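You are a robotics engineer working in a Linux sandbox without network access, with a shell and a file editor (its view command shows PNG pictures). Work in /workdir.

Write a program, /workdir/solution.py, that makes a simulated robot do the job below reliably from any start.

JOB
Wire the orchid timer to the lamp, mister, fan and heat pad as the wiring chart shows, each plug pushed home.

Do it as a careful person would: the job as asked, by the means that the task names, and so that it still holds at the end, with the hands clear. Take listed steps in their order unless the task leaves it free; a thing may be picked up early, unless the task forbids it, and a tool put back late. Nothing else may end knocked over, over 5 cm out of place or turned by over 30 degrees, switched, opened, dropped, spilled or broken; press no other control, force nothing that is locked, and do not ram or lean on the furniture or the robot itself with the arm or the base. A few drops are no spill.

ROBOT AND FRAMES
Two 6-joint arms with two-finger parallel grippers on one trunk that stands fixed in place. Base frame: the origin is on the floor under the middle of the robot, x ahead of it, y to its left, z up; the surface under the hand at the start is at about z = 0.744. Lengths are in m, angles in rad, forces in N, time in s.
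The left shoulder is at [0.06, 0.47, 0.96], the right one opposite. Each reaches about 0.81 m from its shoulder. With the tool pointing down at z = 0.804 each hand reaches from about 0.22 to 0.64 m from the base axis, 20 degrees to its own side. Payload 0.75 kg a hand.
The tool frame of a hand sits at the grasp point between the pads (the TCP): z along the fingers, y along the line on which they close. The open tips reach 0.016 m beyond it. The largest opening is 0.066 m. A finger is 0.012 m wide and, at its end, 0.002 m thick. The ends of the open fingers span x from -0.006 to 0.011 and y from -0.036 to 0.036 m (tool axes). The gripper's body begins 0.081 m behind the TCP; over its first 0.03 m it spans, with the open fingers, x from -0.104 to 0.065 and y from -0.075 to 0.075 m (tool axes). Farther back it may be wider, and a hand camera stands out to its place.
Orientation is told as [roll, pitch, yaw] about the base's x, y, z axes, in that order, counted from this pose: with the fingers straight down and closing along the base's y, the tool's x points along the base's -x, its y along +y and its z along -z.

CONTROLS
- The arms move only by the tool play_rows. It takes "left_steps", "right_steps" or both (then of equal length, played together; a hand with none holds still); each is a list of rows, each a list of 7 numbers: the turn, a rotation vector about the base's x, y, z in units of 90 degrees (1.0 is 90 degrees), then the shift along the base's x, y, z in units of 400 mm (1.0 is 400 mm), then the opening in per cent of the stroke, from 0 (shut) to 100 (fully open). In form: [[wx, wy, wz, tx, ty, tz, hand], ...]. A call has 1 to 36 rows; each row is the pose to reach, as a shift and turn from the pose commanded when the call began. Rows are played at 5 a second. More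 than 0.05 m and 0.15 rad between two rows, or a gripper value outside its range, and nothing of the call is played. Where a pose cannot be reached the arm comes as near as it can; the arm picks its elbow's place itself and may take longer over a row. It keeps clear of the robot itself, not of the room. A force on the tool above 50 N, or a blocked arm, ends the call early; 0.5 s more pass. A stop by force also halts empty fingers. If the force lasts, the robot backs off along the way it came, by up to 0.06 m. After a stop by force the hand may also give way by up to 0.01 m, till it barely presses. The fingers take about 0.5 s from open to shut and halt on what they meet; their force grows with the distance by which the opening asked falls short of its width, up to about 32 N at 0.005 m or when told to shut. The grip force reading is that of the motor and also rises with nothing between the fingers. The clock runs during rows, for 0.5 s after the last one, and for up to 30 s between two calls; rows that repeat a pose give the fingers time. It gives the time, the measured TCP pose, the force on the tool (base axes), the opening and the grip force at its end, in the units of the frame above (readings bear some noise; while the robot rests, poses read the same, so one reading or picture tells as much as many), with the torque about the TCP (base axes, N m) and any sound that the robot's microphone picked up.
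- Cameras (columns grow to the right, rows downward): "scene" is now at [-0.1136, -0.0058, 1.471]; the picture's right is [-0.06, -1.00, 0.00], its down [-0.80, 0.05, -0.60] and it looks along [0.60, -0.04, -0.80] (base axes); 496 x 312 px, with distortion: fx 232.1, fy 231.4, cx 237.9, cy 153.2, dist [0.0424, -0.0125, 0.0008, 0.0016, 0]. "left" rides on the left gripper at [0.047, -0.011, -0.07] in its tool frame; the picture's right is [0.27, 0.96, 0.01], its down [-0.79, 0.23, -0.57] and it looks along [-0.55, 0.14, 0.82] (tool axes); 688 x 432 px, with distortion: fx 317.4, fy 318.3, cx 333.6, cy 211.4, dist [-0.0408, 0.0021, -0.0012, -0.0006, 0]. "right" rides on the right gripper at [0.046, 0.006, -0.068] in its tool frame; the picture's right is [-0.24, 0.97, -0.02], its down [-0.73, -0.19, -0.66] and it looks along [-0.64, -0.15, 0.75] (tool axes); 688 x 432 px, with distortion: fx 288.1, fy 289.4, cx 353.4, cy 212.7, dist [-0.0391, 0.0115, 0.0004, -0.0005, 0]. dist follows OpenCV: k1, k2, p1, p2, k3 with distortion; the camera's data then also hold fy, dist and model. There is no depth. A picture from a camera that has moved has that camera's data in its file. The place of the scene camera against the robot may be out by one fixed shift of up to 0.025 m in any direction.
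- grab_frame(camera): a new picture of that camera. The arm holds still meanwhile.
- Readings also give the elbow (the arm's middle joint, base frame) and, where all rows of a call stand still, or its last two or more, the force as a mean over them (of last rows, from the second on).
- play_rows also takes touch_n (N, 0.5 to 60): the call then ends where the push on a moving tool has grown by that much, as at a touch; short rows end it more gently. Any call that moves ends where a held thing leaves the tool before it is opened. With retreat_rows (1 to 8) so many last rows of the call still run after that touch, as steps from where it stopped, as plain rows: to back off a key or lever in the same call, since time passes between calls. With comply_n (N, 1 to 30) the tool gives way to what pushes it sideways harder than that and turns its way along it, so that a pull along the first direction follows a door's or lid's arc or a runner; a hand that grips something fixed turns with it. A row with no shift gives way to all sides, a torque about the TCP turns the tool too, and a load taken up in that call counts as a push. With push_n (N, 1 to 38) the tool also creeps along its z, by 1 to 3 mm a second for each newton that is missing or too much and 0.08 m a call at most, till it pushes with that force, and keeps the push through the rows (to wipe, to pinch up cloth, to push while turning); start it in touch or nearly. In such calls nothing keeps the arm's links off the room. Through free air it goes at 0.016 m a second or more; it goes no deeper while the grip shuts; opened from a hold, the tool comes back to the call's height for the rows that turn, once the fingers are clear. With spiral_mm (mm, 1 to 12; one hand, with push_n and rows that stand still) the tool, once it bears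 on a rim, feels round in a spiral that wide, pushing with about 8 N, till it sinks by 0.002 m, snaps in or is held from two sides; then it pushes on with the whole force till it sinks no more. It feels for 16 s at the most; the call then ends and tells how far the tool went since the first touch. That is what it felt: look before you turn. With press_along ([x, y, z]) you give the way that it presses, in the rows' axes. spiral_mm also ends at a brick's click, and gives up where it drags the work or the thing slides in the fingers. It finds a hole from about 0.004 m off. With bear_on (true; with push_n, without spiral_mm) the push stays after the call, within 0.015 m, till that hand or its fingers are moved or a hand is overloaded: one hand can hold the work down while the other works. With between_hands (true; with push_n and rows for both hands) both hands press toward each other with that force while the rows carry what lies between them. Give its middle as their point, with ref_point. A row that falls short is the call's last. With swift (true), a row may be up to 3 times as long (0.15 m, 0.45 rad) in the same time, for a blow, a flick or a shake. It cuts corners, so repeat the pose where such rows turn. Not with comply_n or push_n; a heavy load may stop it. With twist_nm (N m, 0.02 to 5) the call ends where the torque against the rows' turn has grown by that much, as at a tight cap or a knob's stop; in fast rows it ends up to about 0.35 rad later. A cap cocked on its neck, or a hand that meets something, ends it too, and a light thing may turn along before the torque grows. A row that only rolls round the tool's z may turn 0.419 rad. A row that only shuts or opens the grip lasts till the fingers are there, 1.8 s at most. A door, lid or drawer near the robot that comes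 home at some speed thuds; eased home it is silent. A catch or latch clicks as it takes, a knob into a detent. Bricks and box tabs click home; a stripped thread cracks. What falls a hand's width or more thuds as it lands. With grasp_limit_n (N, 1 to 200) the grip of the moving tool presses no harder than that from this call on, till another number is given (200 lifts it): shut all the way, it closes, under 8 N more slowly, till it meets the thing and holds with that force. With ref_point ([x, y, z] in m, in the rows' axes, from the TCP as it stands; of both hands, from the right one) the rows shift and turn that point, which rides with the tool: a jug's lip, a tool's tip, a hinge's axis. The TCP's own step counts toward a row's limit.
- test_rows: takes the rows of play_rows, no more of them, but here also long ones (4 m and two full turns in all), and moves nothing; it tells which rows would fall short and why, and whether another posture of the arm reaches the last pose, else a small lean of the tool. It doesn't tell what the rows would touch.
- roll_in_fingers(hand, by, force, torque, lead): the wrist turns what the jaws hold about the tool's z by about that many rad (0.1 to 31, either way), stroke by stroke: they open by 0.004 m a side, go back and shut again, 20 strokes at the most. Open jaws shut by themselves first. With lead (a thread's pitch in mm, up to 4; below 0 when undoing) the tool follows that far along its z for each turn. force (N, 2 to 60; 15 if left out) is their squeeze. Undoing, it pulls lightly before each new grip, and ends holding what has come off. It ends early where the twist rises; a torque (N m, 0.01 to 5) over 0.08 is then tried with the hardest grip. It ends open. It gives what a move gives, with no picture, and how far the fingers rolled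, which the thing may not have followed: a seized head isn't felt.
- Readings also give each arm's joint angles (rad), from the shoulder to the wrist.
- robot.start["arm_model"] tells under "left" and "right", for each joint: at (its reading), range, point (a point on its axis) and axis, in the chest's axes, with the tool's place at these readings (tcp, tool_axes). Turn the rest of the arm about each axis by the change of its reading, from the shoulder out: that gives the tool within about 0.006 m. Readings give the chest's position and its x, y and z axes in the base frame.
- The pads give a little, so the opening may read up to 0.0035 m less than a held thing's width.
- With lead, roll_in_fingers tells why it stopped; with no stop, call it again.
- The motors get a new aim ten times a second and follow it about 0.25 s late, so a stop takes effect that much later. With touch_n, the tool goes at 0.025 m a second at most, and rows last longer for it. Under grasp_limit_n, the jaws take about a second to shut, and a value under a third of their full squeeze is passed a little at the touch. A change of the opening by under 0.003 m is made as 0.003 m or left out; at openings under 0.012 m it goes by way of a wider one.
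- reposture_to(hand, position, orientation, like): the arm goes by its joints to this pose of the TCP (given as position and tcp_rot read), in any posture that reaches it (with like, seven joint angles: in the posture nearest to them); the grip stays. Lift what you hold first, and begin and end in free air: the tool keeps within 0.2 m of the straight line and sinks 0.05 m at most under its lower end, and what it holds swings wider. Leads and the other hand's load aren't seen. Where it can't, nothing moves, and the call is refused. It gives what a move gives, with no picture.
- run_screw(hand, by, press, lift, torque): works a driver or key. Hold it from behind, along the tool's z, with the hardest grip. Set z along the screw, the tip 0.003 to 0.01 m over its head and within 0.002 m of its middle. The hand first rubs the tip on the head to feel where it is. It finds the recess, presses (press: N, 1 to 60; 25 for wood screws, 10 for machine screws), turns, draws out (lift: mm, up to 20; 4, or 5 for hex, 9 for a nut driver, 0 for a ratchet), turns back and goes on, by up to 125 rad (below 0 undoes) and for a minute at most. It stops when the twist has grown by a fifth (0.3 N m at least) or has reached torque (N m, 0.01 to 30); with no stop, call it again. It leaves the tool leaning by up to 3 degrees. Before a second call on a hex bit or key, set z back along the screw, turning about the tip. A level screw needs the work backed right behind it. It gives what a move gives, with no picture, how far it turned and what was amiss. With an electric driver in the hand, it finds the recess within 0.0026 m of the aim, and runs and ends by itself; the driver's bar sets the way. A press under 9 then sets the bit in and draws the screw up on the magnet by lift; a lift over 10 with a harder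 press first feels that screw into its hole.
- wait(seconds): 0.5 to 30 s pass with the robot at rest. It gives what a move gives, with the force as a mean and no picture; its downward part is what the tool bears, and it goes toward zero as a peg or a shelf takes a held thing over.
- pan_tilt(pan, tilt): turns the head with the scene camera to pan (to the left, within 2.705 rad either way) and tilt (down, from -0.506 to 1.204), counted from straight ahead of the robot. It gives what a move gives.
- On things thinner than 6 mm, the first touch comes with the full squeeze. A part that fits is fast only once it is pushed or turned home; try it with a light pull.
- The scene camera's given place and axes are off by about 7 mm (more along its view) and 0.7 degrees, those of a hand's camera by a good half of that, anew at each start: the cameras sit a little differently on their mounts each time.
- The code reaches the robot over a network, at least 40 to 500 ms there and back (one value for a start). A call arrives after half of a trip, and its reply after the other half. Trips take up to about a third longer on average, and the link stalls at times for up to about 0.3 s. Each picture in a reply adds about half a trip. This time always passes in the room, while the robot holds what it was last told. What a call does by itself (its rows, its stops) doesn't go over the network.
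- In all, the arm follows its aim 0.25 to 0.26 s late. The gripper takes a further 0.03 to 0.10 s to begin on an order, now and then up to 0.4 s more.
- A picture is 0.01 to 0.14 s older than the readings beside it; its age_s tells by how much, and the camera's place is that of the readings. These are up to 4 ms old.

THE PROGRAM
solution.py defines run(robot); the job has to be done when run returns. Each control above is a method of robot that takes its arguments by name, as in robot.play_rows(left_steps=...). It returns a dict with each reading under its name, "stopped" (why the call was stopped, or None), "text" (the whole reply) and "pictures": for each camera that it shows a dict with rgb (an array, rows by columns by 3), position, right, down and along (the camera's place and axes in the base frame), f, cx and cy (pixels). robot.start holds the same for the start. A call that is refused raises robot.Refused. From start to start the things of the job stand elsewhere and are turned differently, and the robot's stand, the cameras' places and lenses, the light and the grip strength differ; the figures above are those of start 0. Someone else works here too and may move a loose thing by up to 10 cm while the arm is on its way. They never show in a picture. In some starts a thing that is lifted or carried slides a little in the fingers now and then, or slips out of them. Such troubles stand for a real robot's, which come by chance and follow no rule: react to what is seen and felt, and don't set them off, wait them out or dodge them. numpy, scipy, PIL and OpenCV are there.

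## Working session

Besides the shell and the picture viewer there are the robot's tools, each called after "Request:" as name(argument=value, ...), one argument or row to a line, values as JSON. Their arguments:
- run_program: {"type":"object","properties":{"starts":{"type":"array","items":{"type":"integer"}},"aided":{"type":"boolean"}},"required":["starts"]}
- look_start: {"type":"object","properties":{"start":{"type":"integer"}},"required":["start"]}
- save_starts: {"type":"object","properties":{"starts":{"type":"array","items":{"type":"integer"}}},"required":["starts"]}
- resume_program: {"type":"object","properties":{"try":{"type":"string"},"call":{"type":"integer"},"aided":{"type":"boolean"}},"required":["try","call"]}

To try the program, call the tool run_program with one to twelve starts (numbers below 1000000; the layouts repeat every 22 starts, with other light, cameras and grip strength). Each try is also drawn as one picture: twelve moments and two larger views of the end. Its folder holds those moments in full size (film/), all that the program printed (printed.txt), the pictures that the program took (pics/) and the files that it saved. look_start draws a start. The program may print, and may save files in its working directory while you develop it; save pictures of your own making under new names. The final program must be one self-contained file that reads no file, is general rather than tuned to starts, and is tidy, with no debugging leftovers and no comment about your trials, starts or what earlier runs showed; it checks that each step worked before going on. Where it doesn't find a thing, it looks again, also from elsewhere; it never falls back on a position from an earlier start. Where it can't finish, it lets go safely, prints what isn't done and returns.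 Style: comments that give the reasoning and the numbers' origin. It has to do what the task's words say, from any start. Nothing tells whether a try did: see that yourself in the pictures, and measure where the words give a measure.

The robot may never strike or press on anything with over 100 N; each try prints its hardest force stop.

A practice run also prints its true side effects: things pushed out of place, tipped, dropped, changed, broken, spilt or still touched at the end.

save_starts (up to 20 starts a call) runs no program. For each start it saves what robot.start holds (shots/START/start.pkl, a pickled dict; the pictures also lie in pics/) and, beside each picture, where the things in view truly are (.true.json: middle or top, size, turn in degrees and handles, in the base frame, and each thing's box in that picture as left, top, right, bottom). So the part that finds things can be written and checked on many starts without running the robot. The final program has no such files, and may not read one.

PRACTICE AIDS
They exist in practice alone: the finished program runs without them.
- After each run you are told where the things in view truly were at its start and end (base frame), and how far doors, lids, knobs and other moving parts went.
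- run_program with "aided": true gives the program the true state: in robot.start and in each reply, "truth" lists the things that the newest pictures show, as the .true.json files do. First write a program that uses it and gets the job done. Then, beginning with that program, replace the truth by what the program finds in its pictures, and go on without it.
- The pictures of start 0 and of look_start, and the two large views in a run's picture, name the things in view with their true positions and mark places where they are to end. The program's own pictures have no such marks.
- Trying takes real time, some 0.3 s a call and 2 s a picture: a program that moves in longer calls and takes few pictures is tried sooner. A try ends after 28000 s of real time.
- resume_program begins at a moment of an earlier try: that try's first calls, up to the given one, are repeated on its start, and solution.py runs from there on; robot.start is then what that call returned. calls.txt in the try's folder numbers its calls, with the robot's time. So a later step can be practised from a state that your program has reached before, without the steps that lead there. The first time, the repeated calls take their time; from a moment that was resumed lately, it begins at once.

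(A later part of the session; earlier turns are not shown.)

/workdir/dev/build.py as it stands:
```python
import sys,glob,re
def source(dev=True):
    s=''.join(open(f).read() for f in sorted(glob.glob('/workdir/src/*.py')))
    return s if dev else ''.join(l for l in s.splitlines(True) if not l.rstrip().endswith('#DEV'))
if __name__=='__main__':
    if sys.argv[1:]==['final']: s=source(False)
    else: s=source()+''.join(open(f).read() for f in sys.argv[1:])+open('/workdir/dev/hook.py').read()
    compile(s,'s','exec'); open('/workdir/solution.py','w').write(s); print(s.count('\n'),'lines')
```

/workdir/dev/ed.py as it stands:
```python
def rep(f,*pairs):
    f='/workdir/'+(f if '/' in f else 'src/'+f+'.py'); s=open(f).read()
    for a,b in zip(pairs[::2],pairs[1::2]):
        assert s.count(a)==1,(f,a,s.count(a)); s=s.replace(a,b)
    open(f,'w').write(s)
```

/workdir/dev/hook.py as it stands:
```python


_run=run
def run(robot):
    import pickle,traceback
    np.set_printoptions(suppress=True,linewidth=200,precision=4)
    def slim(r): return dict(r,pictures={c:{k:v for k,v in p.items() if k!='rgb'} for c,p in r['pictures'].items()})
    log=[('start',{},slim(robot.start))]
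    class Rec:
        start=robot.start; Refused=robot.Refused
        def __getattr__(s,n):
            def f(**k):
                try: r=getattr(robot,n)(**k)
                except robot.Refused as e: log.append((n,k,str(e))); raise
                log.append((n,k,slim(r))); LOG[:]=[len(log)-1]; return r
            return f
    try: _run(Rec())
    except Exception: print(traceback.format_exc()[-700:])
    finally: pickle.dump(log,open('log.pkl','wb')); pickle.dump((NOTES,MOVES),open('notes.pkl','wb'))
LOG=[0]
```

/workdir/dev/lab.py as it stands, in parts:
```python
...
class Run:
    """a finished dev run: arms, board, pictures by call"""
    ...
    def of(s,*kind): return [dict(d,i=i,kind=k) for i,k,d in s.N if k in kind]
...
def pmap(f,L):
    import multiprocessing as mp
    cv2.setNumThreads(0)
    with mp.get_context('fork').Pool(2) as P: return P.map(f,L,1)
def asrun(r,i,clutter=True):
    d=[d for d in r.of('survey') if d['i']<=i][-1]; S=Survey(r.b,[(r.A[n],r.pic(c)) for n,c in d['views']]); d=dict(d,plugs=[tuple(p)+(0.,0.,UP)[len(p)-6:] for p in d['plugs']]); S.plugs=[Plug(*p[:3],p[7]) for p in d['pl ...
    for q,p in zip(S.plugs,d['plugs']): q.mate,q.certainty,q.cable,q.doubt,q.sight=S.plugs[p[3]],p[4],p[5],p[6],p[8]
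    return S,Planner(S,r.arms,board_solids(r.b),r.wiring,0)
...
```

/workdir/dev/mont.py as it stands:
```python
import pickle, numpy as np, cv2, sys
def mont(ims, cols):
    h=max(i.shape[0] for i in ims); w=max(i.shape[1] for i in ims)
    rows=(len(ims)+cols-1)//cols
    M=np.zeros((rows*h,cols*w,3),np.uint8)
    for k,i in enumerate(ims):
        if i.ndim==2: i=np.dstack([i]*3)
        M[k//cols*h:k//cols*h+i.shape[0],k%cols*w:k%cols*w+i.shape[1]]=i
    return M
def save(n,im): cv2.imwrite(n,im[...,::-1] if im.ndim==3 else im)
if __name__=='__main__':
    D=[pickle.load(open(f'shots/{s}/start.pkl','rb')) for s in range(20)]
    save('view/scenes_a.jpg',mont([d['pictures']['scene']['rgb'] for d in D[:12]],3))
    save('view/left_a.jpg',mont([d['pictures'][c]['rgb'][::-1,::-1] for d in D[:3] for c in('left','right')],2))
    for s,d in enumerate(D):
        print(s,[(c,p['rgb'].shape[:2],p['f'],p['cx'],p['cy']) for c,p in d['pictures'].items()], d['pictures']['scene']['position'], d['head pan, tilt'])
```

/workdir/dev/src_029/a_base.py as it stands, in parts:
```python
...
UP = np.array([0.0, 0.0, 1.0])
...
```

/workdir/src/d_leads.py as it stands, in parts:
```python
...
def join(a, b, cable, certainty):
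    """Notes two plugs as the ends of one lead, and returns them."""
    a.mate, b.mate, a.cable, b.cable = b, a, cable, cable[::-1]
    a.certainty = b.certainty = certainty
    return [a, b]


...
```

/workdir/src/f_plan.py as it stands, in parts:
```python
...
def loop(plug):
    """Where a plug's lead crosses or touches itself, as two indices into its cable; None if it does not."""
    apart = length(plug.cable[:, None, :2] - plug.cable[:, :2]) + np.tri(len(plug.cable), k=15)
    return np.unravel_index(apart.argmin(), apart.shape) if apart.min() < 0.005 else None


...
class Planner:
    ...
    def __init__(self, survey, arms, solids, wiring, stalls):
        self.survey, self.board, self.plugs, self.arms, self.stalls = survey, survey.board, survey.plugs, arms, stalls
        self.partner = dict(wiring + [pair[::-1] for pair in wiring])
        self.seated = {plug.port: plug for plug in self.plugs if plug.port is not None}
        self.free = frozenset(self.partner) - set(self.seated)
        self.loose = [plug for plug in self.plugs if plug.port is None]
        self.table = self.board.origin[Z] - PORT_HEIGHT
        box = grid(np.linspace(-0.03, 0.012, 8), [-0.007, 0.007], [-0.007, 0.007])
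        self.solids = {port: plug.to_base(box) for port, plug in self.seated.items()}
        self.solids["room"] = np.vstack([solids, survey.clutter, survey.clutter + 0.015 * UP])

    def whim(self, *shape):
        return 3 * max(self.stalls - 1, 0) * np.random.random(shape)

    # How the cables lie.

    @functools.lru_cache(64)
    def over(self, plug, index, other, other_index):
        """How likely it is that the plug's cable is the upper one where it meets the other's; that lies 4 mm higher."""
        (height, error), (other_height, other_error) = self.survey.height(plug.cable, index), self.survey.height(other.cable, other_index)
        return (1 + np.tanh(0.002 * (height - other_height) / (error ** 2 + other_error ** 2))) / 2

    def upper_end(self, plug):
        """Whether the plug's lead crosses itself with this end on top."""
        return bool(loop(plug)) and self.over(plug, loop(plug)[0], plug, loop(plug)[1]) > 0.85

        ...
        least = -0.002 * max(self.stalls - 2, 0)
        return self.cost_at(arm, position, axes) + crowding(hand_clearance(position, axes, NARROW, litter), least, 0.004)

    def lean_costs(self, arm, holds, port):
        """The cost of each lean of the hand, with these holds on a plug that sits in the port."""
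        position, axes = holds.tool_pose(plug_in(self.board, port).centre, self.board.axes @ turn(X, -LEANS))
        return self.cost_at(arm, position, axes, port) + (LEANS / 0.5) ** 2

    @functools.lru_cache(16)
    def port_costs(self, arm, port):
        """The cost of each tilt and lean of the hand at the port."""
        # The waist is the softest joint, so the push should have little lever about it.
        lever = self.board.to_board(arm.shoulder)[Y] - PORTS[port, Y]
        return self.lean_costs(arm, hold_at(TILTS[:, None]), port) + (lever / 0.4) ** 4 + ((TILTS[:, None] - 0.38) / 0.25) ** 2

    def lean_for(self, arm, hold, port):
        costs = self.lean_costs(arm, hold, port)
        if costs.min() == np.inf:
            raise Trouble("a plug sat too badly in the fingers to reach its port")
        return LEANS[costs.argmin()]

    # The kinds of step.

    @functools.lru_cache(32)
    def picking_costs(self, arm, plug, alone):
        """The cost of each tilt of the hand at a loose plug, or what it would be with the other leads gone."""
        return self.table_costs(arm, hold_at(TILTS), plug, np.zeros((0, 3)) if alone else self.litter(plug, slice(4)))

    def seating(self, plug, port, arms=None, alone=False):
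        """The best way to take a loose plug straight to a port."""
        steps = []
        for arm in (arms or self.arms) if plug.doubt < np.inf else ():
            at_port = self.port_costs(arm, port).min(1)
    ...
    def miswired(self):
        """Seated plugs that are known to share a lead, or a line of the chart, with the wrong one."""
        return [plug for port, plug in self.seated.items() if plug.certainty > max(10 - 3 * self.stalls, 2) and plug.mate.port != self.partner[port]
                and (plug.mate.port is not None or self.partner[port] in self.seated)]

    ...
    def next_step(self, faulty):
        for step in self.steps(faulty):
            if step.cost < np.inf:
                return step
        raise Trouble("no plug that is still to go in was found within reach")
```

View /workdir/view/a.png

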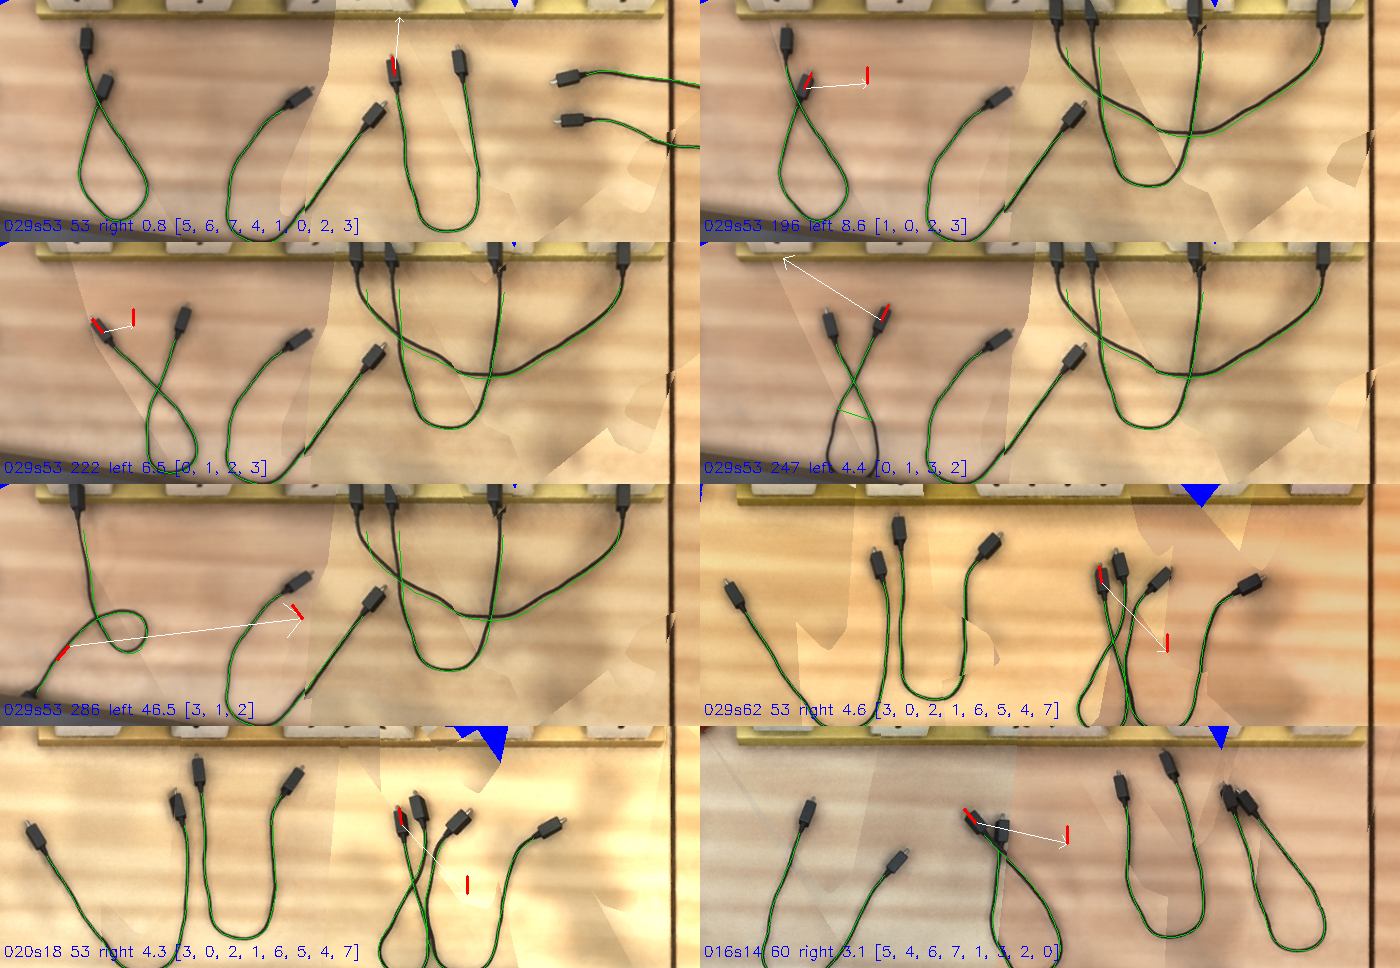

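```bash
cd /workdir && cat > dev/p5.py <<'E'
exec(open('dev/lab.py').read())
# smoke test of the planner on all as-run surveys of these runs
import warnings,traceback
warnings.simplefilter('error')
def one(run):
    r=Run(run); out=[]
    for d in r.of('survey'):
        try:
            S,P=asrun(r,d['i'])
            if not P.loose: continue
            s=P.next_step(P.miswired()); out.append('%d:%s%s'%(d['i'],s.port if s.direct else 'sh' if s.grasp is s.plug else 'dr','*' if P.upper_end(s.plug) else 'o' if any(loop(p) for p in P.loose) else ''))
        except Trouble as t: out.append('%d:T'%d['i'])
        except Exception: out.append('%d:EXC %s'%(d['i'],traceback.format_exc()[-400:]))
    return run,' '.join(out)
for x in pmap(one,sys.argv[1:]): print(*x)
E
time python3 dev/p5.py 029s44 029s45 029s50 029s52 029s53 029s57 029s62 029s63 019s1 019s2 019s3 019s4 019s5 019s7 019s11 019s21 018s9 018s6 018s8 018s15 016s14 2>&1 | cut -c1-700
```

```text
< truncated: earlier output is in /tmp/bash_jobs.1000/81019198f0eb/stdout >
 <_io.BufferedReader name='runs/019_start1/log.pkl'>
Exception ignored in: <_io.FileIO name='runs/019_start1/notes.pkl' mode='rb' closefd=True>
Traceback (most recent call last):
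  File "<string>", line 60, in __init__
ResourceWarning: unclosed file <_io.BufferedReader name='runs/019_start1/notes.pkl'>
Exception ignored in: <_io.FileIO name='runs/019_start2/log.pkl' mode='rb' closefd=True>
Traceback (most recent call last):
  File "<string>", line 7, in loadlog
ResourceWarning: unclosed file <_io.BufferedReader name='runs/019_start2/log.pkl'>
Exception ignored in: <_io.FileIO name='runs/019_start2/notes.pkl' mode='rb' closefd=True>
Traceback (most recent call last):
  File "<string>", line 60, in __init__
ResourceWarning: unclosed file <_io.BufferedReader name='runs/019_start2/notes.pkl'>
Exception ignored in: <_io.FileIO name='runs/019_start3/log.pkl' mode='rb' closefd=True>
Traceback (most recent call last):
  File "<string>", line 7, in loadlog
ResourceWarning: unclosed file <_io.BufferedReader name='runs/019_start3/log.pkl'>
Exception ignored in: <_io.FileIO name='runs/019_start3/notes.pkl' mode='rb' closefd=True>
Traceback (most recent call last):
  File "<string>", line 60, in __init__
ResourceWarning: unclosed file <_io.BufferedReader name='runs/019_start3/notes.pkl'>
Exception ignored in: <_io.FileIO name='runs/019_start4/log.pkl' mode='rb' closefd=True>
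Traceback (most recent call last):
  File "<string>", line 7, in loadlog
ResourceWarning: unclosed file <_io.BufferedReader name='runs/019_start4/log.pkl'>
Exception ignored in: <_io.FileIO name='runs/019_start4/notes.pkl' mode='rb' closefd=True>
Traceback (most recent call last):
  File "<string>", line 60, in __init__
ResourceWarning: unclosed file <_io.BufferedReader name='runs/019_start4/notes.pkl'>
Exception ignored in: <_io.FileIO name='runs/019_start5/log.pkl' mode='rb' closefd=True>
Traceback (most recent call last):
  File "<string>", line 7, in loadlog
ResourceWarning: unclosed file <_io.BufferedReader name='runs/019_start5/log.pkl'>
Exception ignored in: <_io.FileIO name='runs/019_start5/notes.pkl' mode='rb' closefd=True>
Traceback (most recent call last):
  File "<string>", line 60, in __init__
ResourceWarning: unclosed file <_io.BufferedReader name='runs/019_start5/notes.pkl'>
Exception ignored in: <_io.FileIO name='runs/019_start7/log.pkl' mode='rb' closefd=True>
Traceback (most recent call last):
  File "<string>", line 7, in loadlog
ResourceWarning: unclosed file <_io.BufferedReader name='runs/019_start7/log.pkl'>
Exception ignored in: <_io.FileIO name='runs/019_start7/notes.pkl' mode='rb' closefd=True>
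Traceback (most recent call last):
  File "<string>", line 60, in __init__
ResourceWarning: unclosed file <_io.BufferedReader name='runs/019_start7/notes.pkl'>
Exception ignored in: <_io.FileIO name='runs/019_start11/log.pkl' mode='rb' closefd=True>
Traceback (most recent call last):
  File "<string>", line 7, in loadlog
ResourceWarning: unclosed file <_io.BufferedReader name='runs/019_start11/log.pkl'>
Exception ignored in: <_io.FileIO name='runs/019_start11/notes.pkl' mode='rb' closefd=True>
Traceback (most recent call last):
  File "<string>", line 60, in __init__
ResourceWarning: unclosed file <_io.BufferedReader name='runs/019_start11/notes.pkl'>
Exception ignored in: <_io.FileIO name='runs/019_start21/log.pkl' mode='rb' closefd=True>
Traceback (most recent call last):
  File "<string>", line 7, in loadlog
ResourceWarning: unclosed file <_io.BufferedReader name='runs/019_start21/log.pkl'>
Exception ignored in: <_io.FileIO name='runs/019_start21/notes.pkl' mode='rb' closefd=True>
Traceback (most recent call last):
  File "<string>", line 60, in __init__
ResourceWarning: unclosed file <_io.BufferedReader name='runs/019_start21/notes.pkl'>
Exception ignored in: <_io.FileIO name='runs/018_start9/log.pkl' mode='rb' closefd=True>
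Traceback (most recent call last):
  File "<string>", line 7, in loadlog
ResourceWarning: unclosed file <_io.BufferedReader nam
Still running in the background as job /tmp/bash_jobs.1000/81019198f0eb (pid 9515).
```

```bash
cd /workdir && ps aux --sort=-%cpu | head -5 | cut -c1-150; tail -c 300 /tmp/bash_jobs.1000/81019198f0eb/stdout; free -g
```

```text
USER       PID %CPU %MEM    VSZ   RSS TTY      STAT START   TIME COMMAND
root         1  0.3  0.3  65912 13756 ?        S<Ll 00:55   2:20 /process_api --firecracker-init --addr 0.0.0.0:2024 --max-ws-buffer-size 32768 --bloc
sourceWarning: unclosed file <_io.BufferedReader name='runs/019_start21/notes.pkl'>
Exception ignored in: <_io.FileIO name='runs/018_start9/log.pkl' mode='rb' closefd=True>
Traceback (most recent call last):
  File "<string>", line 7, in loadlog
ResourceWarning: unclosed file <_io.BufferedReader nam               total        used        free      shared  buff/cache   available
Mem:               3           3           0           0           0           0
Swap:              0           0           0
```

```bash
cd /workdir && kill -- -$(cat /tmp/bash_jobs.1000/81019198f0eb/pid); sleep 2; python3 - <<'E'
exec(open('dev/ed.py').read())
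rep('f_plan','''    @functools.lru_cache(64)
    def over''','''    def over''','''    @functools.lru_cache(16)
    def port_costs''','''    def port_costs''','''    @functools.lru_cache(32)
    def picking_costs''','''    def picking_costs''',
'''survey.clutter + 0.015 * UP])
''','''survey.clutter + 0.015 * UP])
        self.over, self.port_costs, self.picking_costs = map(functools.cache, (self.over, self.port_costs, self.picking_costs))
''')
E
sed -i "s/warnings.simplefilter('error')/warnings.simplefilter('error',RuntimeWarning); import gc/; s/S,P=asrun(r,d\['i'\])/gc.collect(); S,P=asrun(r,d['i'])/" dev/p5.py
time timeout 550 python3 dev/p5.py 029s44 029s45 029s50 029s52 029s53 029s57 029s62 029s63 019s1 019s2 019s3 019s4 019s5 019s7 019s11 019s21 018s9 018s6 018s8 018s15 016s14 2>&1 | cut -c1-600 | tail -30
```

```text
029s44 53:2 91:1 126:6 162:5 202:7 241:4 283:sh 314:3 355:0
029s45 53:2 87:2 121:dr 143:7 179:7 214:7 250:5 284:dr 305:dr 327:1 362:2
029s50 53:1 89:2 118:2 153:6 188:5 223:7 262:0 295:3 332:dr 356:4
029s52 53:2 88:1 123:6 157:5 195:0 231:3 267:4 302:7 348:7 411:7 474:7
029s53 53:5o 89:6o 124:7o 163:4o 196:sho 222:sho 247:0o 286:dro 308:dro 334:dro 360:dro 398:dr* 440:dro 483:dr*
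029s57 53:6 92:5 133:4 175:7 216:1 258:2 299:0 342:3
029s62 53:sh* 91:sh* 128:sh* 164:sh* 201:sh* 237:5 274:4 309:7
029s63 53:sh 78:4 137:7 177:4 228:4 289:4 327:6 365:0 413:sh 480:3 547:3 611:3 673:5 730:3 766:5 818:5 861:2 905:2 951:2 995:1
019s1 53:4 88:7 121:7 157:5 189:2 224:sh 258:0o 285:0o 311:dro 336:dro 364:0 387:0o 412:dro 438:dro 457:dro 481:dro 503:0o 538:T 550:T 567:2 604:2
019s2 51:2 84:2o 119:7 152:4 161:4 170:sh 212:T 226:dr 244:sho 271:T 320:7o 339:4o 374:4 410:7 446:5 479:7
019s3 65:2 96:2 139:1 183:3 226:0 265:6 304:5 340:sh 365:sh 390:7 429:sh 454:sh 479:sh 507:sh 532:sh 559:sh 584:sh 615:sh 642:sh 669:sh 694:sh 717:sh 742:sh 766:sh 793:sh 821:sh 848:sh 874:sh 899:sh 921:sh 946:sh 968:sh 992:sh 1016:sh 1044:sh
019s4 55:3 95:7 136:4 179:5 228:2 274:1 313:3 359:0
019s5 53:dr 72:7 106:4 139:2 177:4 221:3 254:4 280:4 320:6 357:5
019s7 51:5 87:6 120:7 154:4 193:2 228:1 266:3 300:0
019s11 57:2 94:3 136:1 173:0 216:4 257:7 298:5 334:dr 360:6
019s21 53:dr 75:1 111:5 150:6 175:0 219:3 255:6 292:5 325:7 363:4
018s9 57:5 97:2 139:dr* 181:dr* 219:7 265:0 300:7 335:7
018s6 55:2 92:sh 119:2 153:6 191:7 212:2 246:7 282:6 316:5 348:6
018s8 56:1 93:1 131:1 165:5 201:1 241:4 278:1 318:sh 337:dr 363:2
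018s15 56:1 91:5 127:1 162:2 198:3 236:3 271:4 304:4
016s14 41:sh* 79:sh* 111:sh* 144:sh* 176:sh* 211:sh* 245:sh* 279:1
real	1m40.646s
user	3m12.602s
sys	0m1.335s
```

```bash
cd /workdir && cat src/b_arm.py
```

```text
# ---------------------------------------------------------------- the arms

# Link lengths, and the crank of the upper arm, as the robot's arm model gives them.
UPPER_ARM, FOREARM, HAND, CRANK = 0.3059, 0.300, 0.1997, 0.196
FULL_OPENING = 0.066
ASTRAY = 0.007  # in free air a move ends within about 4 mm of its goal
# The box round the gripper's body that the task gives, the camera's front, and the open finger tips.
BODY_CORNERS = np.vstack([grid([-0.104, 0.065], [-0.075, 0.075], [-0.081, -0.111]), grid([0.07], [-0.035, 0.035], [-0.06])])
HAND_CORNERS = np.vstack([BODY_CORNERS, grid([0], [-0.036, 0.036], [0.016])])
# Each joint's stiffness in N m / rad, from the way the readings trail the commands under a load.
STIFFNESS = np.array([70.0, 290.0, 280.0, 75.0, 135.0, 30.0])


def comfortable(joints):
    """Within the joints' ranges, and well away from a straight elbow and a
    straight wrist, where the arm no longer follows its rows."""
    return np.all((joints > [-0.9, -1.0, 0.7, -2.0, 0.27, -2.9]) & (joints < [1.9, 1.15, 2.85, 2.0, 2.1, 2.9]), -1)


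def finger_outline(opening, reach):
    """For each finger, five points of the tool frame along which the hand's
    camera sees its outline: down the outer edge, across the tip, and up the front edge."""
    back, front = np.array([0.0087, opening / 2, 0.0153]), np.array([-0.0011, opening / 2, 0.0154])
    outer = back + [0, 0.0024, 0]
    finger = np.array([outer + reach * np.array([0.203, 0.428, -1]), outer, back,
                       front, front + reach * np.array([-0.352, 0.095, -1])])
    return np.array([finger, finger * [1, -1, 1]])


def hand_clearance(position, axes, opening, points):
    """How far the nearest of these points is from the hand, for each of its poses.
    The hand is taken as four convex pieces, and the gap between the fingers as solid."""
    x, y, z = np.moveaxis((points - position[..., None, :]) @ axes, -1, 0)
    height, aside = 0.016 - z, abs(y)
    fingers = [-height, -0.081 - z, 0.92 * (aside - opening / 2 - 0.0024 - 0.428 * height),
               0.94 * (-0.0015 - 0.352 * height - x), 0.98 * (x - 0.010 - 0.203 * height)]
    rail = [z + 0.077, -0.125 - z, aside - 0.075, abs(x) - 0.035]
    wrist = [z + 0.055, -0.22 - z, aside - 0.045, -0.035 - x, x - 0.07]  # with the camera
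    bracket = [z + 0.081, -0.16 - z, aside - 0.025, -0.104 - x, x]
    return np.min([np.max(piece, 0) for piece in (fingers, rail, wrist, bracket)], (0, -1), initial=1.0)


class Arm:
    """One arm with its gripper and camera. Joints are as read; poses are true
    ones, that is, corrected by the calibration."""

    def __init__(self, robot, name):
        self.robot, self.name = robot, name
        self.side = 1 if name == "left" else -1
        self.shoulder = np.array([0.06, 0.47 * self.side, 0.96])
        self.errors = np.zeros(18)  # six joint offsets, the camera's shift and turn, and the shoulder's
        self.camera_shift = np.zeros(3)
        self.trim = np.zeros((2, 6))  # what the leads were found to lack, for joints that fall and that rise
        self.sense = np.zeros(6)  # the way each joint last moved
        # High up at the arm's own side, out of the other arm's way and of the scene camera's view.
        self.rest = self.inverse(np.array([0.25, 0.44 * self.side, 1.07]), hand_axes(0.0))
        self.take(robot.start)
        self.aim = self.joints
        self.adrift = True  # whether the robot's commanded pose may differ from that aim
        self.other = None  # the other arm
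        self.opening = self.width
        self.lens = Picture(robot.start["pictures"][name])
        position, axes = self.forward(self.joints)
        self.mount_position = (self.lens.position - position) @ axes
        self.mount_axes = axes.T @ self.lens.axes
        self.free_view = self.finger_distance(FULL_OPENING)

    # Kinematics: these take single postures or whole arrays of them.

    def forward(self, joints):
        q = np.moveaxis(joints, -1, 0)
        waist = turn(Z, -self.side * q[0])
        upper, fore = waist @ turn(Y, q[1] + CRANK), waist @ turn(Y, q[1] + q[2])
        axes = fore @ turn(Z, -self.side * q[3]) @ turn(Y, q[4]) @ turn(Z, -self.side * q[5])
        return self.shoulder + UPPER_ARM * upper[..., Z] + FOREARM * fore[..., Z] + HAND * axes[..., Z], axes

    def inverse(self, position, axes):
        """Joints with the elbow up; a pose out of reach comes out with the elbow straight."""
        x, y, z = np.moveaxis(position - HAND * axes[..., Z] - self.shoulder, -1, 0)
        span = np.clip(np.sqrt(x * x + y * y + z * z), 0.05, UPPER_ARM + FOREARM - 1e-6)
        waist, slope = np.arctan2(y, x), np.arctan2(np.hypot(x, y), z)
        upper = slope - np.arccos((UPPER_ARM ** 2 + span ** 2 - FOREARM ** 2) / (2 * UPPER_ARM * span))
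        fore = slope + np.arccos((FOREARM ** 2 + span ** 2 - UPPER_ARM ** 2) / (2 * FOREARM * span))
        wrist = turn(Y, -fore) @ turn(Z, -waist) @ axes
        return np.stack([-self.side * waist, upper - CRANK, fore - upper + CRANK,
                         -self.side * np.arctan2(wrist[..., Y, Z], wrist[..., X, Z]),
                         np.arctan2(length(wrist[..., :2, Z]), wrist[..., Z, Z]),
                         -self.side * np.arctan2(wrist[..., Z, Y], -wrist[..., Z, X])], -1)

    def joints_for(self, position, axes):
        slant = Rotation.from_rotvec(self.errors[15:]).as_matrix()
        return self.inverse(self.shoulder + (position - self.shoulder - self.errors[12:15]) @ slant, slant.T @ axes) - self.errors[:6]

    def pose(self, joints=None, errors=None):
        errors = self.errors if errors is None else errors
        position, axes = self.forward((self.joints if joints is None else joints) + errors[:6])
        slant = Rotation.from_rotvec(errors[15:]).as_matrix()
        return self.shoulder + errors[12:15] + (position - self.shoulder) @ slant.T, slant @ axes

    def point(self, local, joints=None):
        """Where a point of the tool frame is."""
        position, axes = self.pose(joints)
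        return position + apply(axes, local)

    def rearmost(self, joints):
        """The least x of the gripper's body, as the robot reckons it."""
        position, axes = self.forward(joints)
        return position[..., X] + np.min(axes[..., X, :] @ BODY_CORNERS.T, -1)

    def bend(self, local, force):
        """How far the aims must lead the joints for a point of the tool to press with this force."""
        slopes = (self.point(local, self.joints + 1e-5 * np.eye(6)) - self.point(local)) / 1e-5
        return slopes @ force / STIFFNESS

    # The camera.

    def camera_pose(self, joints, errors=None):
        errors = self.errors if errors is None else errors
        position, axes = self.pose(joints, errors)
        # The turn is about the finger tips, so it leaves them in place in the picture.
        tips, slant = np.array([0.004, 0, 0.010]), Rotation.from_rotvec(errors[9:12]).as_matrix()
        mount = tips + slant @ (self.mount_position + errors[6:9] - tips)
        return position + axes @ mount, axes @ slant @ self.mount_axes

    def would_see(self, joints, points, errors=None):
        position, axes = self.camera_pose(joints, errors)
        return self.lens.pixels(unapply(axes, points - position))

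    def tool_pixels(self, local):
        """Where points of the tool frame show in the hand's pictures."""
        return self.lens.pixels((local - self.mount_position - self.camera_shift) @ self.mount_axes)

    def place(self, picture):
        """Gives the picture its camera's true pose, by the present calibration."""
        picture.position, picture.axes = self.camera_pose(picture.joints)
        return picture

    def look(self):
        picture = Picture(self.robot.grab_frame(camera=self.name)["pictures"][self.name])
        axes = picture.axes @ self.mount_axes.T
        picture.joints = self.inverse(picture.position - axes @ self.mount_position, axes)
        picture.free_view = self.finger_distance(self.width)
        picture.call = LOG[0]  #DEV
        return self.place(picture)

    def finger_distance(self, opening):
        """For each pixel, how far it is from the fingers and the picture's rim."""
        free = np.zeros(self.lens.value.shape, np.uint8)
        free[1:-1, 1:-1] = 1
        for sign, *outlines in zip((1, -1), *(finger_outline(opening, reach) for reach in (0.03, 0.06, 0.08))):
            pixels = self.tool_pixels(np.vstack(outlines + [[0, 0.07 * sign, -0.075]]))
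            cv2.fillConvexPoly(free, cv2.convexHull(pixels.astype(np.int32)), 0)
        return cv2.distanceTransform(free, cv2.DIST_L2, 5)

    def unmasked(self, pixels, margin):
        return sample(self.free_view, pixels) > margin

    def find_fingers(self, pictures):
        """Measures the camera's shift on its bracket by the outline of the open
        fingers, the only thing that stays sharp in the mean of different views."""
        image = blur(np.mean([picture.value for picture in pictures], 0), 0.7)
        self.camera_shift = np.zeros(3)
        outline = finger_outline(FULL_OPENING, 0.03)
        starts, ends = outline[:, (0, 2, 3), None], outline[:, (1, 3, 4), None]
        points = starts + np.linspace(0.15, 0.85, 10)[:, None] * (ends - starts)
        along = self.tool_pixels(points + 0.01 * (ends - starts)) - self.tool_pixels(points)
        along[1] *= -1
        normals = (along[..., ::-1] * [-1, 1] / length(along)[..., None]).reshape(-1, 2)
        points = points.reshape(-1, 3)
        across = np.arange(-0.009, 0.0091, 0.0008)
        shifts = grid(across, across, np.arange(-0.012, 0.0121, 0.003)) @ self.mount_axes.T
        pixels = self.tool_pixels(points - shifts[:, None])
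        contrast = np.log((sample(image, pixels + 3 * normals) + 10) / (sample(image, pixels - 3 * normals) + 10))
        fit = np.r_[1000 * shifts[np.minimum(contrast, 0.8).mean(1).argmax()], 0]
        for _ in range(3):
            edges = find_edges(image, self.tool_pixels(points - fit[:3] / 1000), normals, 4)[0]
            # The fourth unknown is how many pixels glare eats off every dark edge.
            fit = optimize.least_squares(
                lambda f: ((self.tool_pixels(points - f[:3] / 1000) - edges) * normals).sum(1) - f[3],
                fit, loss="cauchy", f_scale=0.5).x
        self.camera_shift = fit[:3] / 1000
        self.glare = fit[3]
        self.free_view = self.finger_distance(FULL_OPENING)
        # The leads catch more light than the fingers do.
        self.black = 1.5 * np.median(pictures[0].rgb[self.free_view == 0], 0)

    def darkness(self, picture, distance):
        """For each pixel, how far it is from the colour of its surroundings toward
        black: 0 on the table, 1 on a lead. Patches over 5 cm wide count as surroundings."""
        span = int(0.025 * picture.focal[0] / distance) * 2 + 1
        ground = cv2.morphologyEx(blur(picture.rgb, 1), cv2.MORPH_CLOSE, np.ones((span, span), np.uint8))
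        depth = np.maximum(ground - self.black, 0)
        return ((ground - picture.rgb) * depth).sum(2) / ((depth * depth).sum(2) + 500)

    # Motion.

    def take(self, reply):
        axes = Rotation.from_euler("xyz", reply[self.name + "_tcp_rot"]).as_matrix() @ TOOL_DOWN
        self.joints = self.inverse(np.array(reply[self.name + "_position"]), axes)
        self.force = np.array(reply[self.name + "_ft_force"])
        self.width = reply[self.name + "_width"]

    def call(self, control, **arguments):
        try:
            reply = control(**arguments)
        except self.robot.Refused as refusal:
            raise Trouble(f"a move of the {self.name} arm was refused: {refusal}") from refusal
        self.take(reply)
        return reply

    def play(self, aims):
        """Plays joint aims as rows, and returns the reply."""
        position, axes = self.forward(self.aim)
        positions, all_axes = self.forward(np.array(aims))
        rows = np.c_[Rotation.from_matrix(all_axes @ axes.T).as_rotvec() / (np.pi / 2), (positions - position) / 0.4,
                     np.full(len(aims), min(100.0, 100 * self.opening / FULL_OPENING))]
        reply = self.call(self.robot.play_rows, **{self.name + "_steps": rows.tolist()})
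        self.aim = aims[-1]
        # A stop resets the commanded poses of both arms.
        for arm in (self, self.other) if reply["stopped"] else ():
            arm.take(reply)
            arm.aim, arm.adrift = arm.joints + arm.lead(arm.joints, 0), True
        return reply

    def lead(self, joints, sense):
        """By how much the aim must lead joints that move in this sense: by their sag
        and their friction. At shoulder and elbow both grow with the weight's lever."""
        position, axes = self.forward(joints)
        hand = length((position - 0.12 * axes[:, Z] - self.shoulder)[:2])
        elbow = UPPER_ARM * np.sin(joints[1] + CRANK)
        lever = np.array([0, 0.6 * hand + 0.4 * elbow, hand - elbow, 0, 0, 0])
        friction = [0.0027, 0.0039, 0.0024, 0.0025, 0.003, 0.0015] + lever * [0, 0.030, 0.0185, 0, 0, 0]
        trim = (self.trim[0] * (1 - sense) + self.trim[1] * (1 + sense)) / 2
        return lever * [0, -0.054, -0.027, 0, 0, 0] + sense * friction + trim

    def anchor(self):
        """Rows count from the commanded pose, which is known only to a centimetre or two
        at the start and after a stop. A posture call, here at the rest, sets it exactly."""
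        self.aim, self.adrift = self.rest + self.lead(self.rest, 0), False
        position, axes = self.forward(self.aim)
        self.call(self.robot.reposture_to, hand=self.name, position=position.tolist(), like=np.insert(self.aim, 2, 0).tolist(),
                  orientation=Rotation.from_matrix(axes @ TOOL_DOWN).as_euler("xyz").tolist())

    def path(self, origin, goal, speed):
        """Joints for each row of an eased move. The tool goes straight and turns as
        it would if the joints moved evenly, which keeps the wrist from straightening."""
        start, end = self.forward(origin)[0], self.forward(goal)[0]
        for count in itertools.count(2):
            share = np.linspace(0, 1, count + 1)[:, None]
            share = share * share * (3 - 2 * share)
            even = origin + share * (goal - origin)
            straight = self.inverse(start + share * (end - start), self.forward(even)[1])
            path = straight if np.all(comfortable(straight) >= comfortable(even)) else even
            positions, axes = self.forward(path)
            turns = Rotation.from_matrix(axes[1:] @ axes[:-1].transpose(0, 2, 1)).magnitude()
            if length(np.diff(positions, axis=0)).max() < 0.2 * speed and turns.max() < 0.12 and abs(np.diff(path, axis=0)).max() < 0.2:
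                return path

    def aim_for(self, before, joints):
        """The aim that takes the joints on from one posture to the next."""
        self.sense = np.clip(self.sense + (joints - before) / 0.0008, -1, 1)
        return joints + self.lead(joints, self.sense)

    def go(self, goal, speed=0.16):
        """Moves to these joints, and returns how far the tool is from their pose."""
        path = self.path(self.joints, goal, speed)
        aims = [self.aim_for(before, joints) for before, joints in zip(path, path[1:])]
        # If the hand bears on something, the old aim may be more than one row away.
        aims[:1] = np.linspace(self.aim, aims[0], 2 + int(abs(aims[0] - self.aim).sum() / 0.07))[1:]
        for first in range(0, len(aims), 36):
            reply = self.play(aims[first:first + 36])
            if reply["stopped"]:
                raise Trouble(f"the {self.name} arm was stopped: {reply['stopped']}")
        MOVES.append((self.name, path[0], goal, self.sense, self.aim, self.joints, len(aims), LOG[0]))  #DEV
        miss = length(self.pose()[0] - self.pose(goal)[0])
        # Rows that the robot cuts short, to keep clear of itself, shift its commanded pose without a word.
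        self.adrift |= miss > ASTRAY
        return miss

    def move(self, position, axes, speed=0.16):
        self.go(self.joints_for(position, axes), speed)

    def settle(self, position, axes, tolerance):
        """Moves gently to a pose in free air, and again while the readings miss it."""
        goal = self.joints_for(position, axes)
        for _ in range(5):
            miss = self.go(goal, 0.06)
            if miss > ASTRAY:
                raise Trouble(f"the {self.name} hand did not get where it was sent")
            lack = np.clip(goal - self.joints, -0.006, 0.006) * [self.sense == -1, self.sense == 1]
            self.trim = np.clip(self.trim + 0.3 * lack, -0.008, 0.008)
            if miss < tolerance:
                break

    def grip(self, opening):
        self.opening = opening
        self.play([self.aim] * 3)


MOVES = []  #DEV
NOTES = []  #DEV
def note(kind, **k): NOTES.append((LOG[0], kind, k))  #DEV
```

```bash
cd /workdir && python3 dev/build.py && rm -rf dev/src_035 && cp -r src dev/src_035
```

```text
1918 lines
```

Request:
run_program(
  starts=[53,63,52,62,14],
  aided=true,
)

```text
start 53: the program ran to its end; ended at 918 s after 509 calls; force stops 0; side effects: none; picture: runs/035_start53/film.png
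truly, at the start (base frame, m): black lead middle [0.258, 0.297, 0.741]; barrel plug middle [0.336, 0.311, 0.741], turned 77.0 degrees; barrel plug middle [0.386, 0.34, 0.743], turned 97.0 degrees; black lead middle [0.254, 0.087, 0.737]; barrel plug middle [0.358, 0.08, 0.741], turned 44.0 degrees; barrel plug middle [0.35, -0.014, 0.741], turned 59.0 degrees; black lead middle [0.304, -0.102, 0.737]; barrel plug middle [0.404, -0.03, 0.741], turned 107.0 degrees; barrel plug middle [0.427, -0.106, 0.741], turned 107.0 degrees; black lead middle [0.41, -0.357, 0.737]; barrel plug middle [0.38, -0.249, 0.741], turned -168.0 degrees; barrel plug middle [0.429, -0.236, 0.741], turned -158.0 degrees; perch middle [0.3, 0.477, 0.753], turned -82.0 degrees
truly, at the end (base frame, m): black lead middle [0.342, 0.188, 0.75]; barrel plug middle [0.404, 0.347, 0.769], turned 100.0 degrees; barrel plug middle [0.447, 0.051, 0.769], turned 97.0 degrees; black lead middle [0.321, 0.127, 0.75]; barrel plug middle [0.422, 0.214, 0.769], turned 99.0 degrees; barrel plug middle [0.441, 0.089, 0.769], turned 98.0 degrees; black lead middle [0.355, -0.104, 0.749]; barrel plug middle [0.458, -0.027, 0.769], turned 98.0 degrees; barrel plug middle [0.477, -0.152, 0.769], turned 98.0 degrees; black lead middle [0.39, -0.149, 0.755]; barrel plug middle [0.453, 0.011, 0.769], turned 100.0 degrees; barrel plug middle [0.497, -0.286, 0.769], turned 98.0 degrees; perch middle [0.3, 0.477, 0.753], turned -82.0 degrees; perch middle [0.292, 0.53, 0.753], turned -82.0 degrees; perch middle [0.285, 0.583, 0.753], turned -82.0 degrees; perch block middle [0.302, 0.559, 0.744], turned -82.0 degrees
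60 l drag; Looking again: the left hand did not get where it was sent.
83 r 5; 124 l drag; 151 r 6; 190 r 7; 235 r 4; 273 l 3; 315 l 0; 351 l drag; 380 l 2; 423 l drag; 451 l 1; All eight plugs are home, as the chart shows.

start 63: the program ran to its end; ended at 865 s after 495 calls; force stops 0; side effects: none; picture: runs/035_start63/film.png
truly, at the start (base frame, m): black lead middle [0.349, 0.075, 0.734]; barrel plug middle [0.408, 0.162, 0.739], turned 107.0 degrees; barrel plug middle [0.485, 0.108, 0.739], turned 131.0 degrees; black lead middle [0.332, -0.113, 0.734]; barrel plug middle [0.414, -0.049, 0.739], turned 129.0 degrees; barrel plug middle [0.455, -0.076, 0.739], turned 127.0 degrees; black lead middle [0.328, -0.172, 0.736]; barrel plug middle [0.451, -0.134, 0.739], turned 80.0 degrees; barrel plug middle [0.422, -0.172, 0.739], turned 133.0 degrees; black lead middle [0.339, -0.323, 0.734]; barrel plug middle [0.464, -0.27, 0.739], turned 82.0 degrees; barrel plug middle [0.431, -0.437, 0.739], turned 63.0 degrees; perch middle [0.396, 0.355, 0.753], turned -119.0 degrees; perch middle [0.425, 0.408, 0.753], turned -119.0 degrees
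truly, at the end (base frame, m): black lead middle [0.417, 0.021, 0.747]; barrel plug middle [0.538, 0.069, 0.767], turned 82.0 degrees; barrel plug middle [0.521, -0.056, 0.767], turned 83.0 degrees; black lead middle [0.384, -0.21, 0.749]; barrel plug middle [0.504, -0.172, 0.767], turned 81.0 degrees; barrel plug middle [0.485, -0.297, 0.767], turned 81.0 degrees; black lead middle [0.452, 0.065, 0.75]; barrel plug middle [0.559, 0.202, 0.767], turned 83.0 degrees; barrel plug middle [0.515, -0.095, 0.767], turned 81.0 degrees; black lead middle [0.404, -0.271, 0.748]; barrel plug middle [0.509, -0.134, 0.767], turned 83.0 degrees; barrel plug middle [0.467, -0.431, 0.767], turned 81.0 degrees; perch middle [0.396, 0.355, 0.753], turned -119.0 degrees; perch middle [0.425, 0.408, 0.753], turned -119.0 degrees; perch middle [0.454, 0.461, 0.753], turned -119.0 degrees; perch block middle [0.453, 0.427, 0.743], turned -119.0 degrees
60 r shift; 91 r 4; 137 r 7; 182 r 6; 226 l 0; 270 r drag; 301 r 5; 344 r 3; 390 l 2; 435 l 1; All eight plugs are home, as the chart shows.

start 52: the program ran to its end; ended at 757 s after 427 calls; force stops 0; side effects: none; picture: runs/035_start52/film.png
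truly, at the start (base frame, m): black lead middle [0.364, 0.349, 0.738]; barrel plug middle [0.488, 0.296, 0.742], turned 32.0 degrees; barrel plug middle [0.338, 0.207, 0.742], turned 20.0 degrees; black lead middle [0.336, 0.036, 0.738]; barrel plug middle [0.378, 0.14, 0.742], turned 143.0 degrees; barrel plug middle [0.453, 0.083, 0.742], turned 91.0 degrees; black lead middle [0.31, -0.053, 0.739]; barrel plug middle [0.397, 0.038, 0.742], turned 116.0 degrees; barrel plug middle [0.443, -0.085, 0.742], turned 91.0 degrees; black lead middle [0.271, -0.196, 0.738]; barrel plug middle [0.382, -0.191, 0.742], turned 83.0 degrees; barrel plug middle [0.383, -0.261, 0.742], turned 70.0 degrees
truly, at the end (base frame, m): black lead middle [0.442, 0.187, 0.756]; barrel plug middle [0.529, 0.337, 0.769], turned 90.0 degrees; barrel plug middle [0.524, 0.035, 0.769], turned 90.0 degrees; black lead middle [0.414, 0.128, 0.749]; barrel plug middle [0.525, 0.202, 0.769], turned 90.0 degrees; barrel plug middle [0.524, 0.073, 0.769], turned 89.0 degrees; black lead middle [0.411, -0.1, 0.75]; barrel plug middle [0.523, -0.039, 0.77], turned 89.0 degrees; black lead middle [0.438, -0.15, 0.758]; barrel plug middle [0.524, -0.002, 0.769], turned 90.0 degrees; perch middle [0.364, 0.541, 0.753], turned -56.0 degrees; perch middle [0.393, 0.498, 0.753], turned -56.0 degrees; perch middle [0.335, 0.584, 0.753], turned -56.0 degrees; perch block middle [0.36, 0.57, 0.745], turned -56.0 degrees; perch middle [0.305, 0.628, 0.753], turned -56.0 degrees; nectar bottle middle [0.509, 0.572, 0.816], turned 89.0 degrees
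59 l 2; 104 l 1; 146 r 5; 190 r 6; 234 r 7; 276 r 4; 320 l 0; 368 l 3; All eight plugs are home, as the chart shows.

start 62: the program ran to its end; ended at 1016 s after 515 calls; force stops 0; side effects: none; picture: runs/035_start62/film.png
truly, at the start (base frame, m): black lead middle [0.294, 0.257, 0.737]; barrel plug middle [0.384, 0.376, 0.741], turned 120.0 degrees; barrel plug middle [0.418, 0.203, 0.741], turned 105.0 degrees; black lead middle [0.338, 0.139, 0.737]; barrel plug middle [0.459, 0.178, 0.741], turned 96.0 degrees; barrel plug middle [0.44, 0.07, 0.741], turned 47.0 degrees; black lead middle [0.293, -0.072, 0.738]; barrel plug middle [0.413, -0.086, 0.741], turned 104.0 degrees; barrel plug middle [0.396, -0.064, 0.741], turned 97.0 degrees; black lead middle [0.295, -0.143, 0.737]; barrel plug middle [0.397, -0.133, 0.741], turned 44.0 degrees; barrel plug middle [0.389, -0.242, 0.741], turned 27.0 degrees; perch middle [0.315, 0.467, 0.754], turned -76.0 degrees
truly, at the end (base frame, m): black lead middle [0.394, 0.167, 0.755]; barrel plug middle [0.483, 0.317, 0.77], turned 91.0 degrees; barrel plug middle [0.478, 0.017, 0.769], turned 88.0 degrees; black lead middle [0.367, 0.11, 0.748]; barrel plug middle [0.48, 0.182, 0.769], turned 90.0 degrees; barrel plug middle [0.479, 0.056, 0.769], turned 89.0 degrees; black lead middle [0.365, -0.115, 0.749]; barrel plug middle [0.478, -0.062, 0.769], turned 89.0 degrees; barrel plug middle [0.477, -0.188, 0.769], turned 89.0 degrees; black lead middle [0.392, -0.175, 0.751]; barrel plug middle [0.478, -0.023, 0.769], turned 90.0 degrees; barrel plug middle [0.476, -0.322, 0.769], turned 88.0 degrees; perch middle [0.315, 0.467, 0.754], turned -76.0 degrees; perch middle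 [0.301, 0.524, 0.754], turned -76.0 degrees; perch middle [0.287, 0.58, 0.754], turned -76.0 degrees; perch block middle [0.308, 0.556, 0.745], turned -76.0 degrees
60 r shift; 89 r 4; 136 r 5; 180 r 7; 222 l 2; 273 r shift; 307 r 6; 355 l 3; 403 l 1; 452 l 0; All eight plugs are home, as the chart shows.

start 14: the program ran to its end; ended at 917 s after 473 calls; force stops 0; side effects: none; picture: runs/035_start14/film.png
truly, at the start (base frame, m): black lead middle [0.28, 0.232, 0.733]; barrel plug middle [0.41, 0.246, 0.737], turned 74.0 degrees; barrel plug middle [0.363, 0.135, 0.737], turned 54.0 degrees; black lead middle [0.318, -0.018, 0.736]; barrel plug middle [0.411, 0.014, 0.737], turned 92.0 degrees; barrel plug middle [0.418, 0.045, 0.738], turned 133.0 degrees; black lead middle [0.384, -0.189, 0.733]; barrel plug middle [0.477, -0.127, 0.737], turned 107.0 degrees; barrel plug middle [0.509, -0.182, 0.737], turned 117.0 degrees; black lead middle [0.379, -0.327, 0.733]; barrel plug middle [0.478, -0.255, 0.737], turned 116.0 degrees; barrel plug middle [0.474, -0.278, 0.737], turned 133.0 degrees
truly, at the end (base frame, m): black lead middle [0.411, 0.121, 0.753]; barrel plug middle [0.483, 0.281, 0.765], turned 97.0 degrees; barrel plug middle [0.509, -0.018, 0.765], turned 94.0 degrees; black lead middle [0.388, 0.07, 0.746]; barrel plug middle [0.493, 0.147, 0.765], turned 96.0 degrees; barrel plug middle [0.505, 0.019, 0.765], turned 95.0 degrees; black lead middle [0.41, -0.157, 0.746]; barrel plug middle [0.516, -0.093, 0.765], turned 95.0 degrees; barrel plug middle [0.527, -0.221, 0.765], turned 95.0 degrees; black lead middle [0.442, -0.214, 0.753]; barrel plug middle [0.512, -0.056, 0.765], turned 97.0 degrees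; barrel plug middle [0.543, -0.354, 0.765], turned 93.0 degrees; perch middle [0.364, 0.468, 0.749], turned -81.0 degrees; perch middle [0.372, 0.415, 0.749], turned -81.0 degrees; perch middle [0.356, 0.52, 0.749], turned -81.0 degrees; perch block middle [0.374, 0.496, 0.741], turned -81.0 degrees
60 r shift; 90 r 5; 129 r 7; Looking again: the right hand did not get where it was sent.
153 r 7; 191 r 4; 232 r 6; 272 l 0; 312 l 1; 350 r 2; 387 l drag; 416 l 3; All eight plugs are home, as the chart shows.
```

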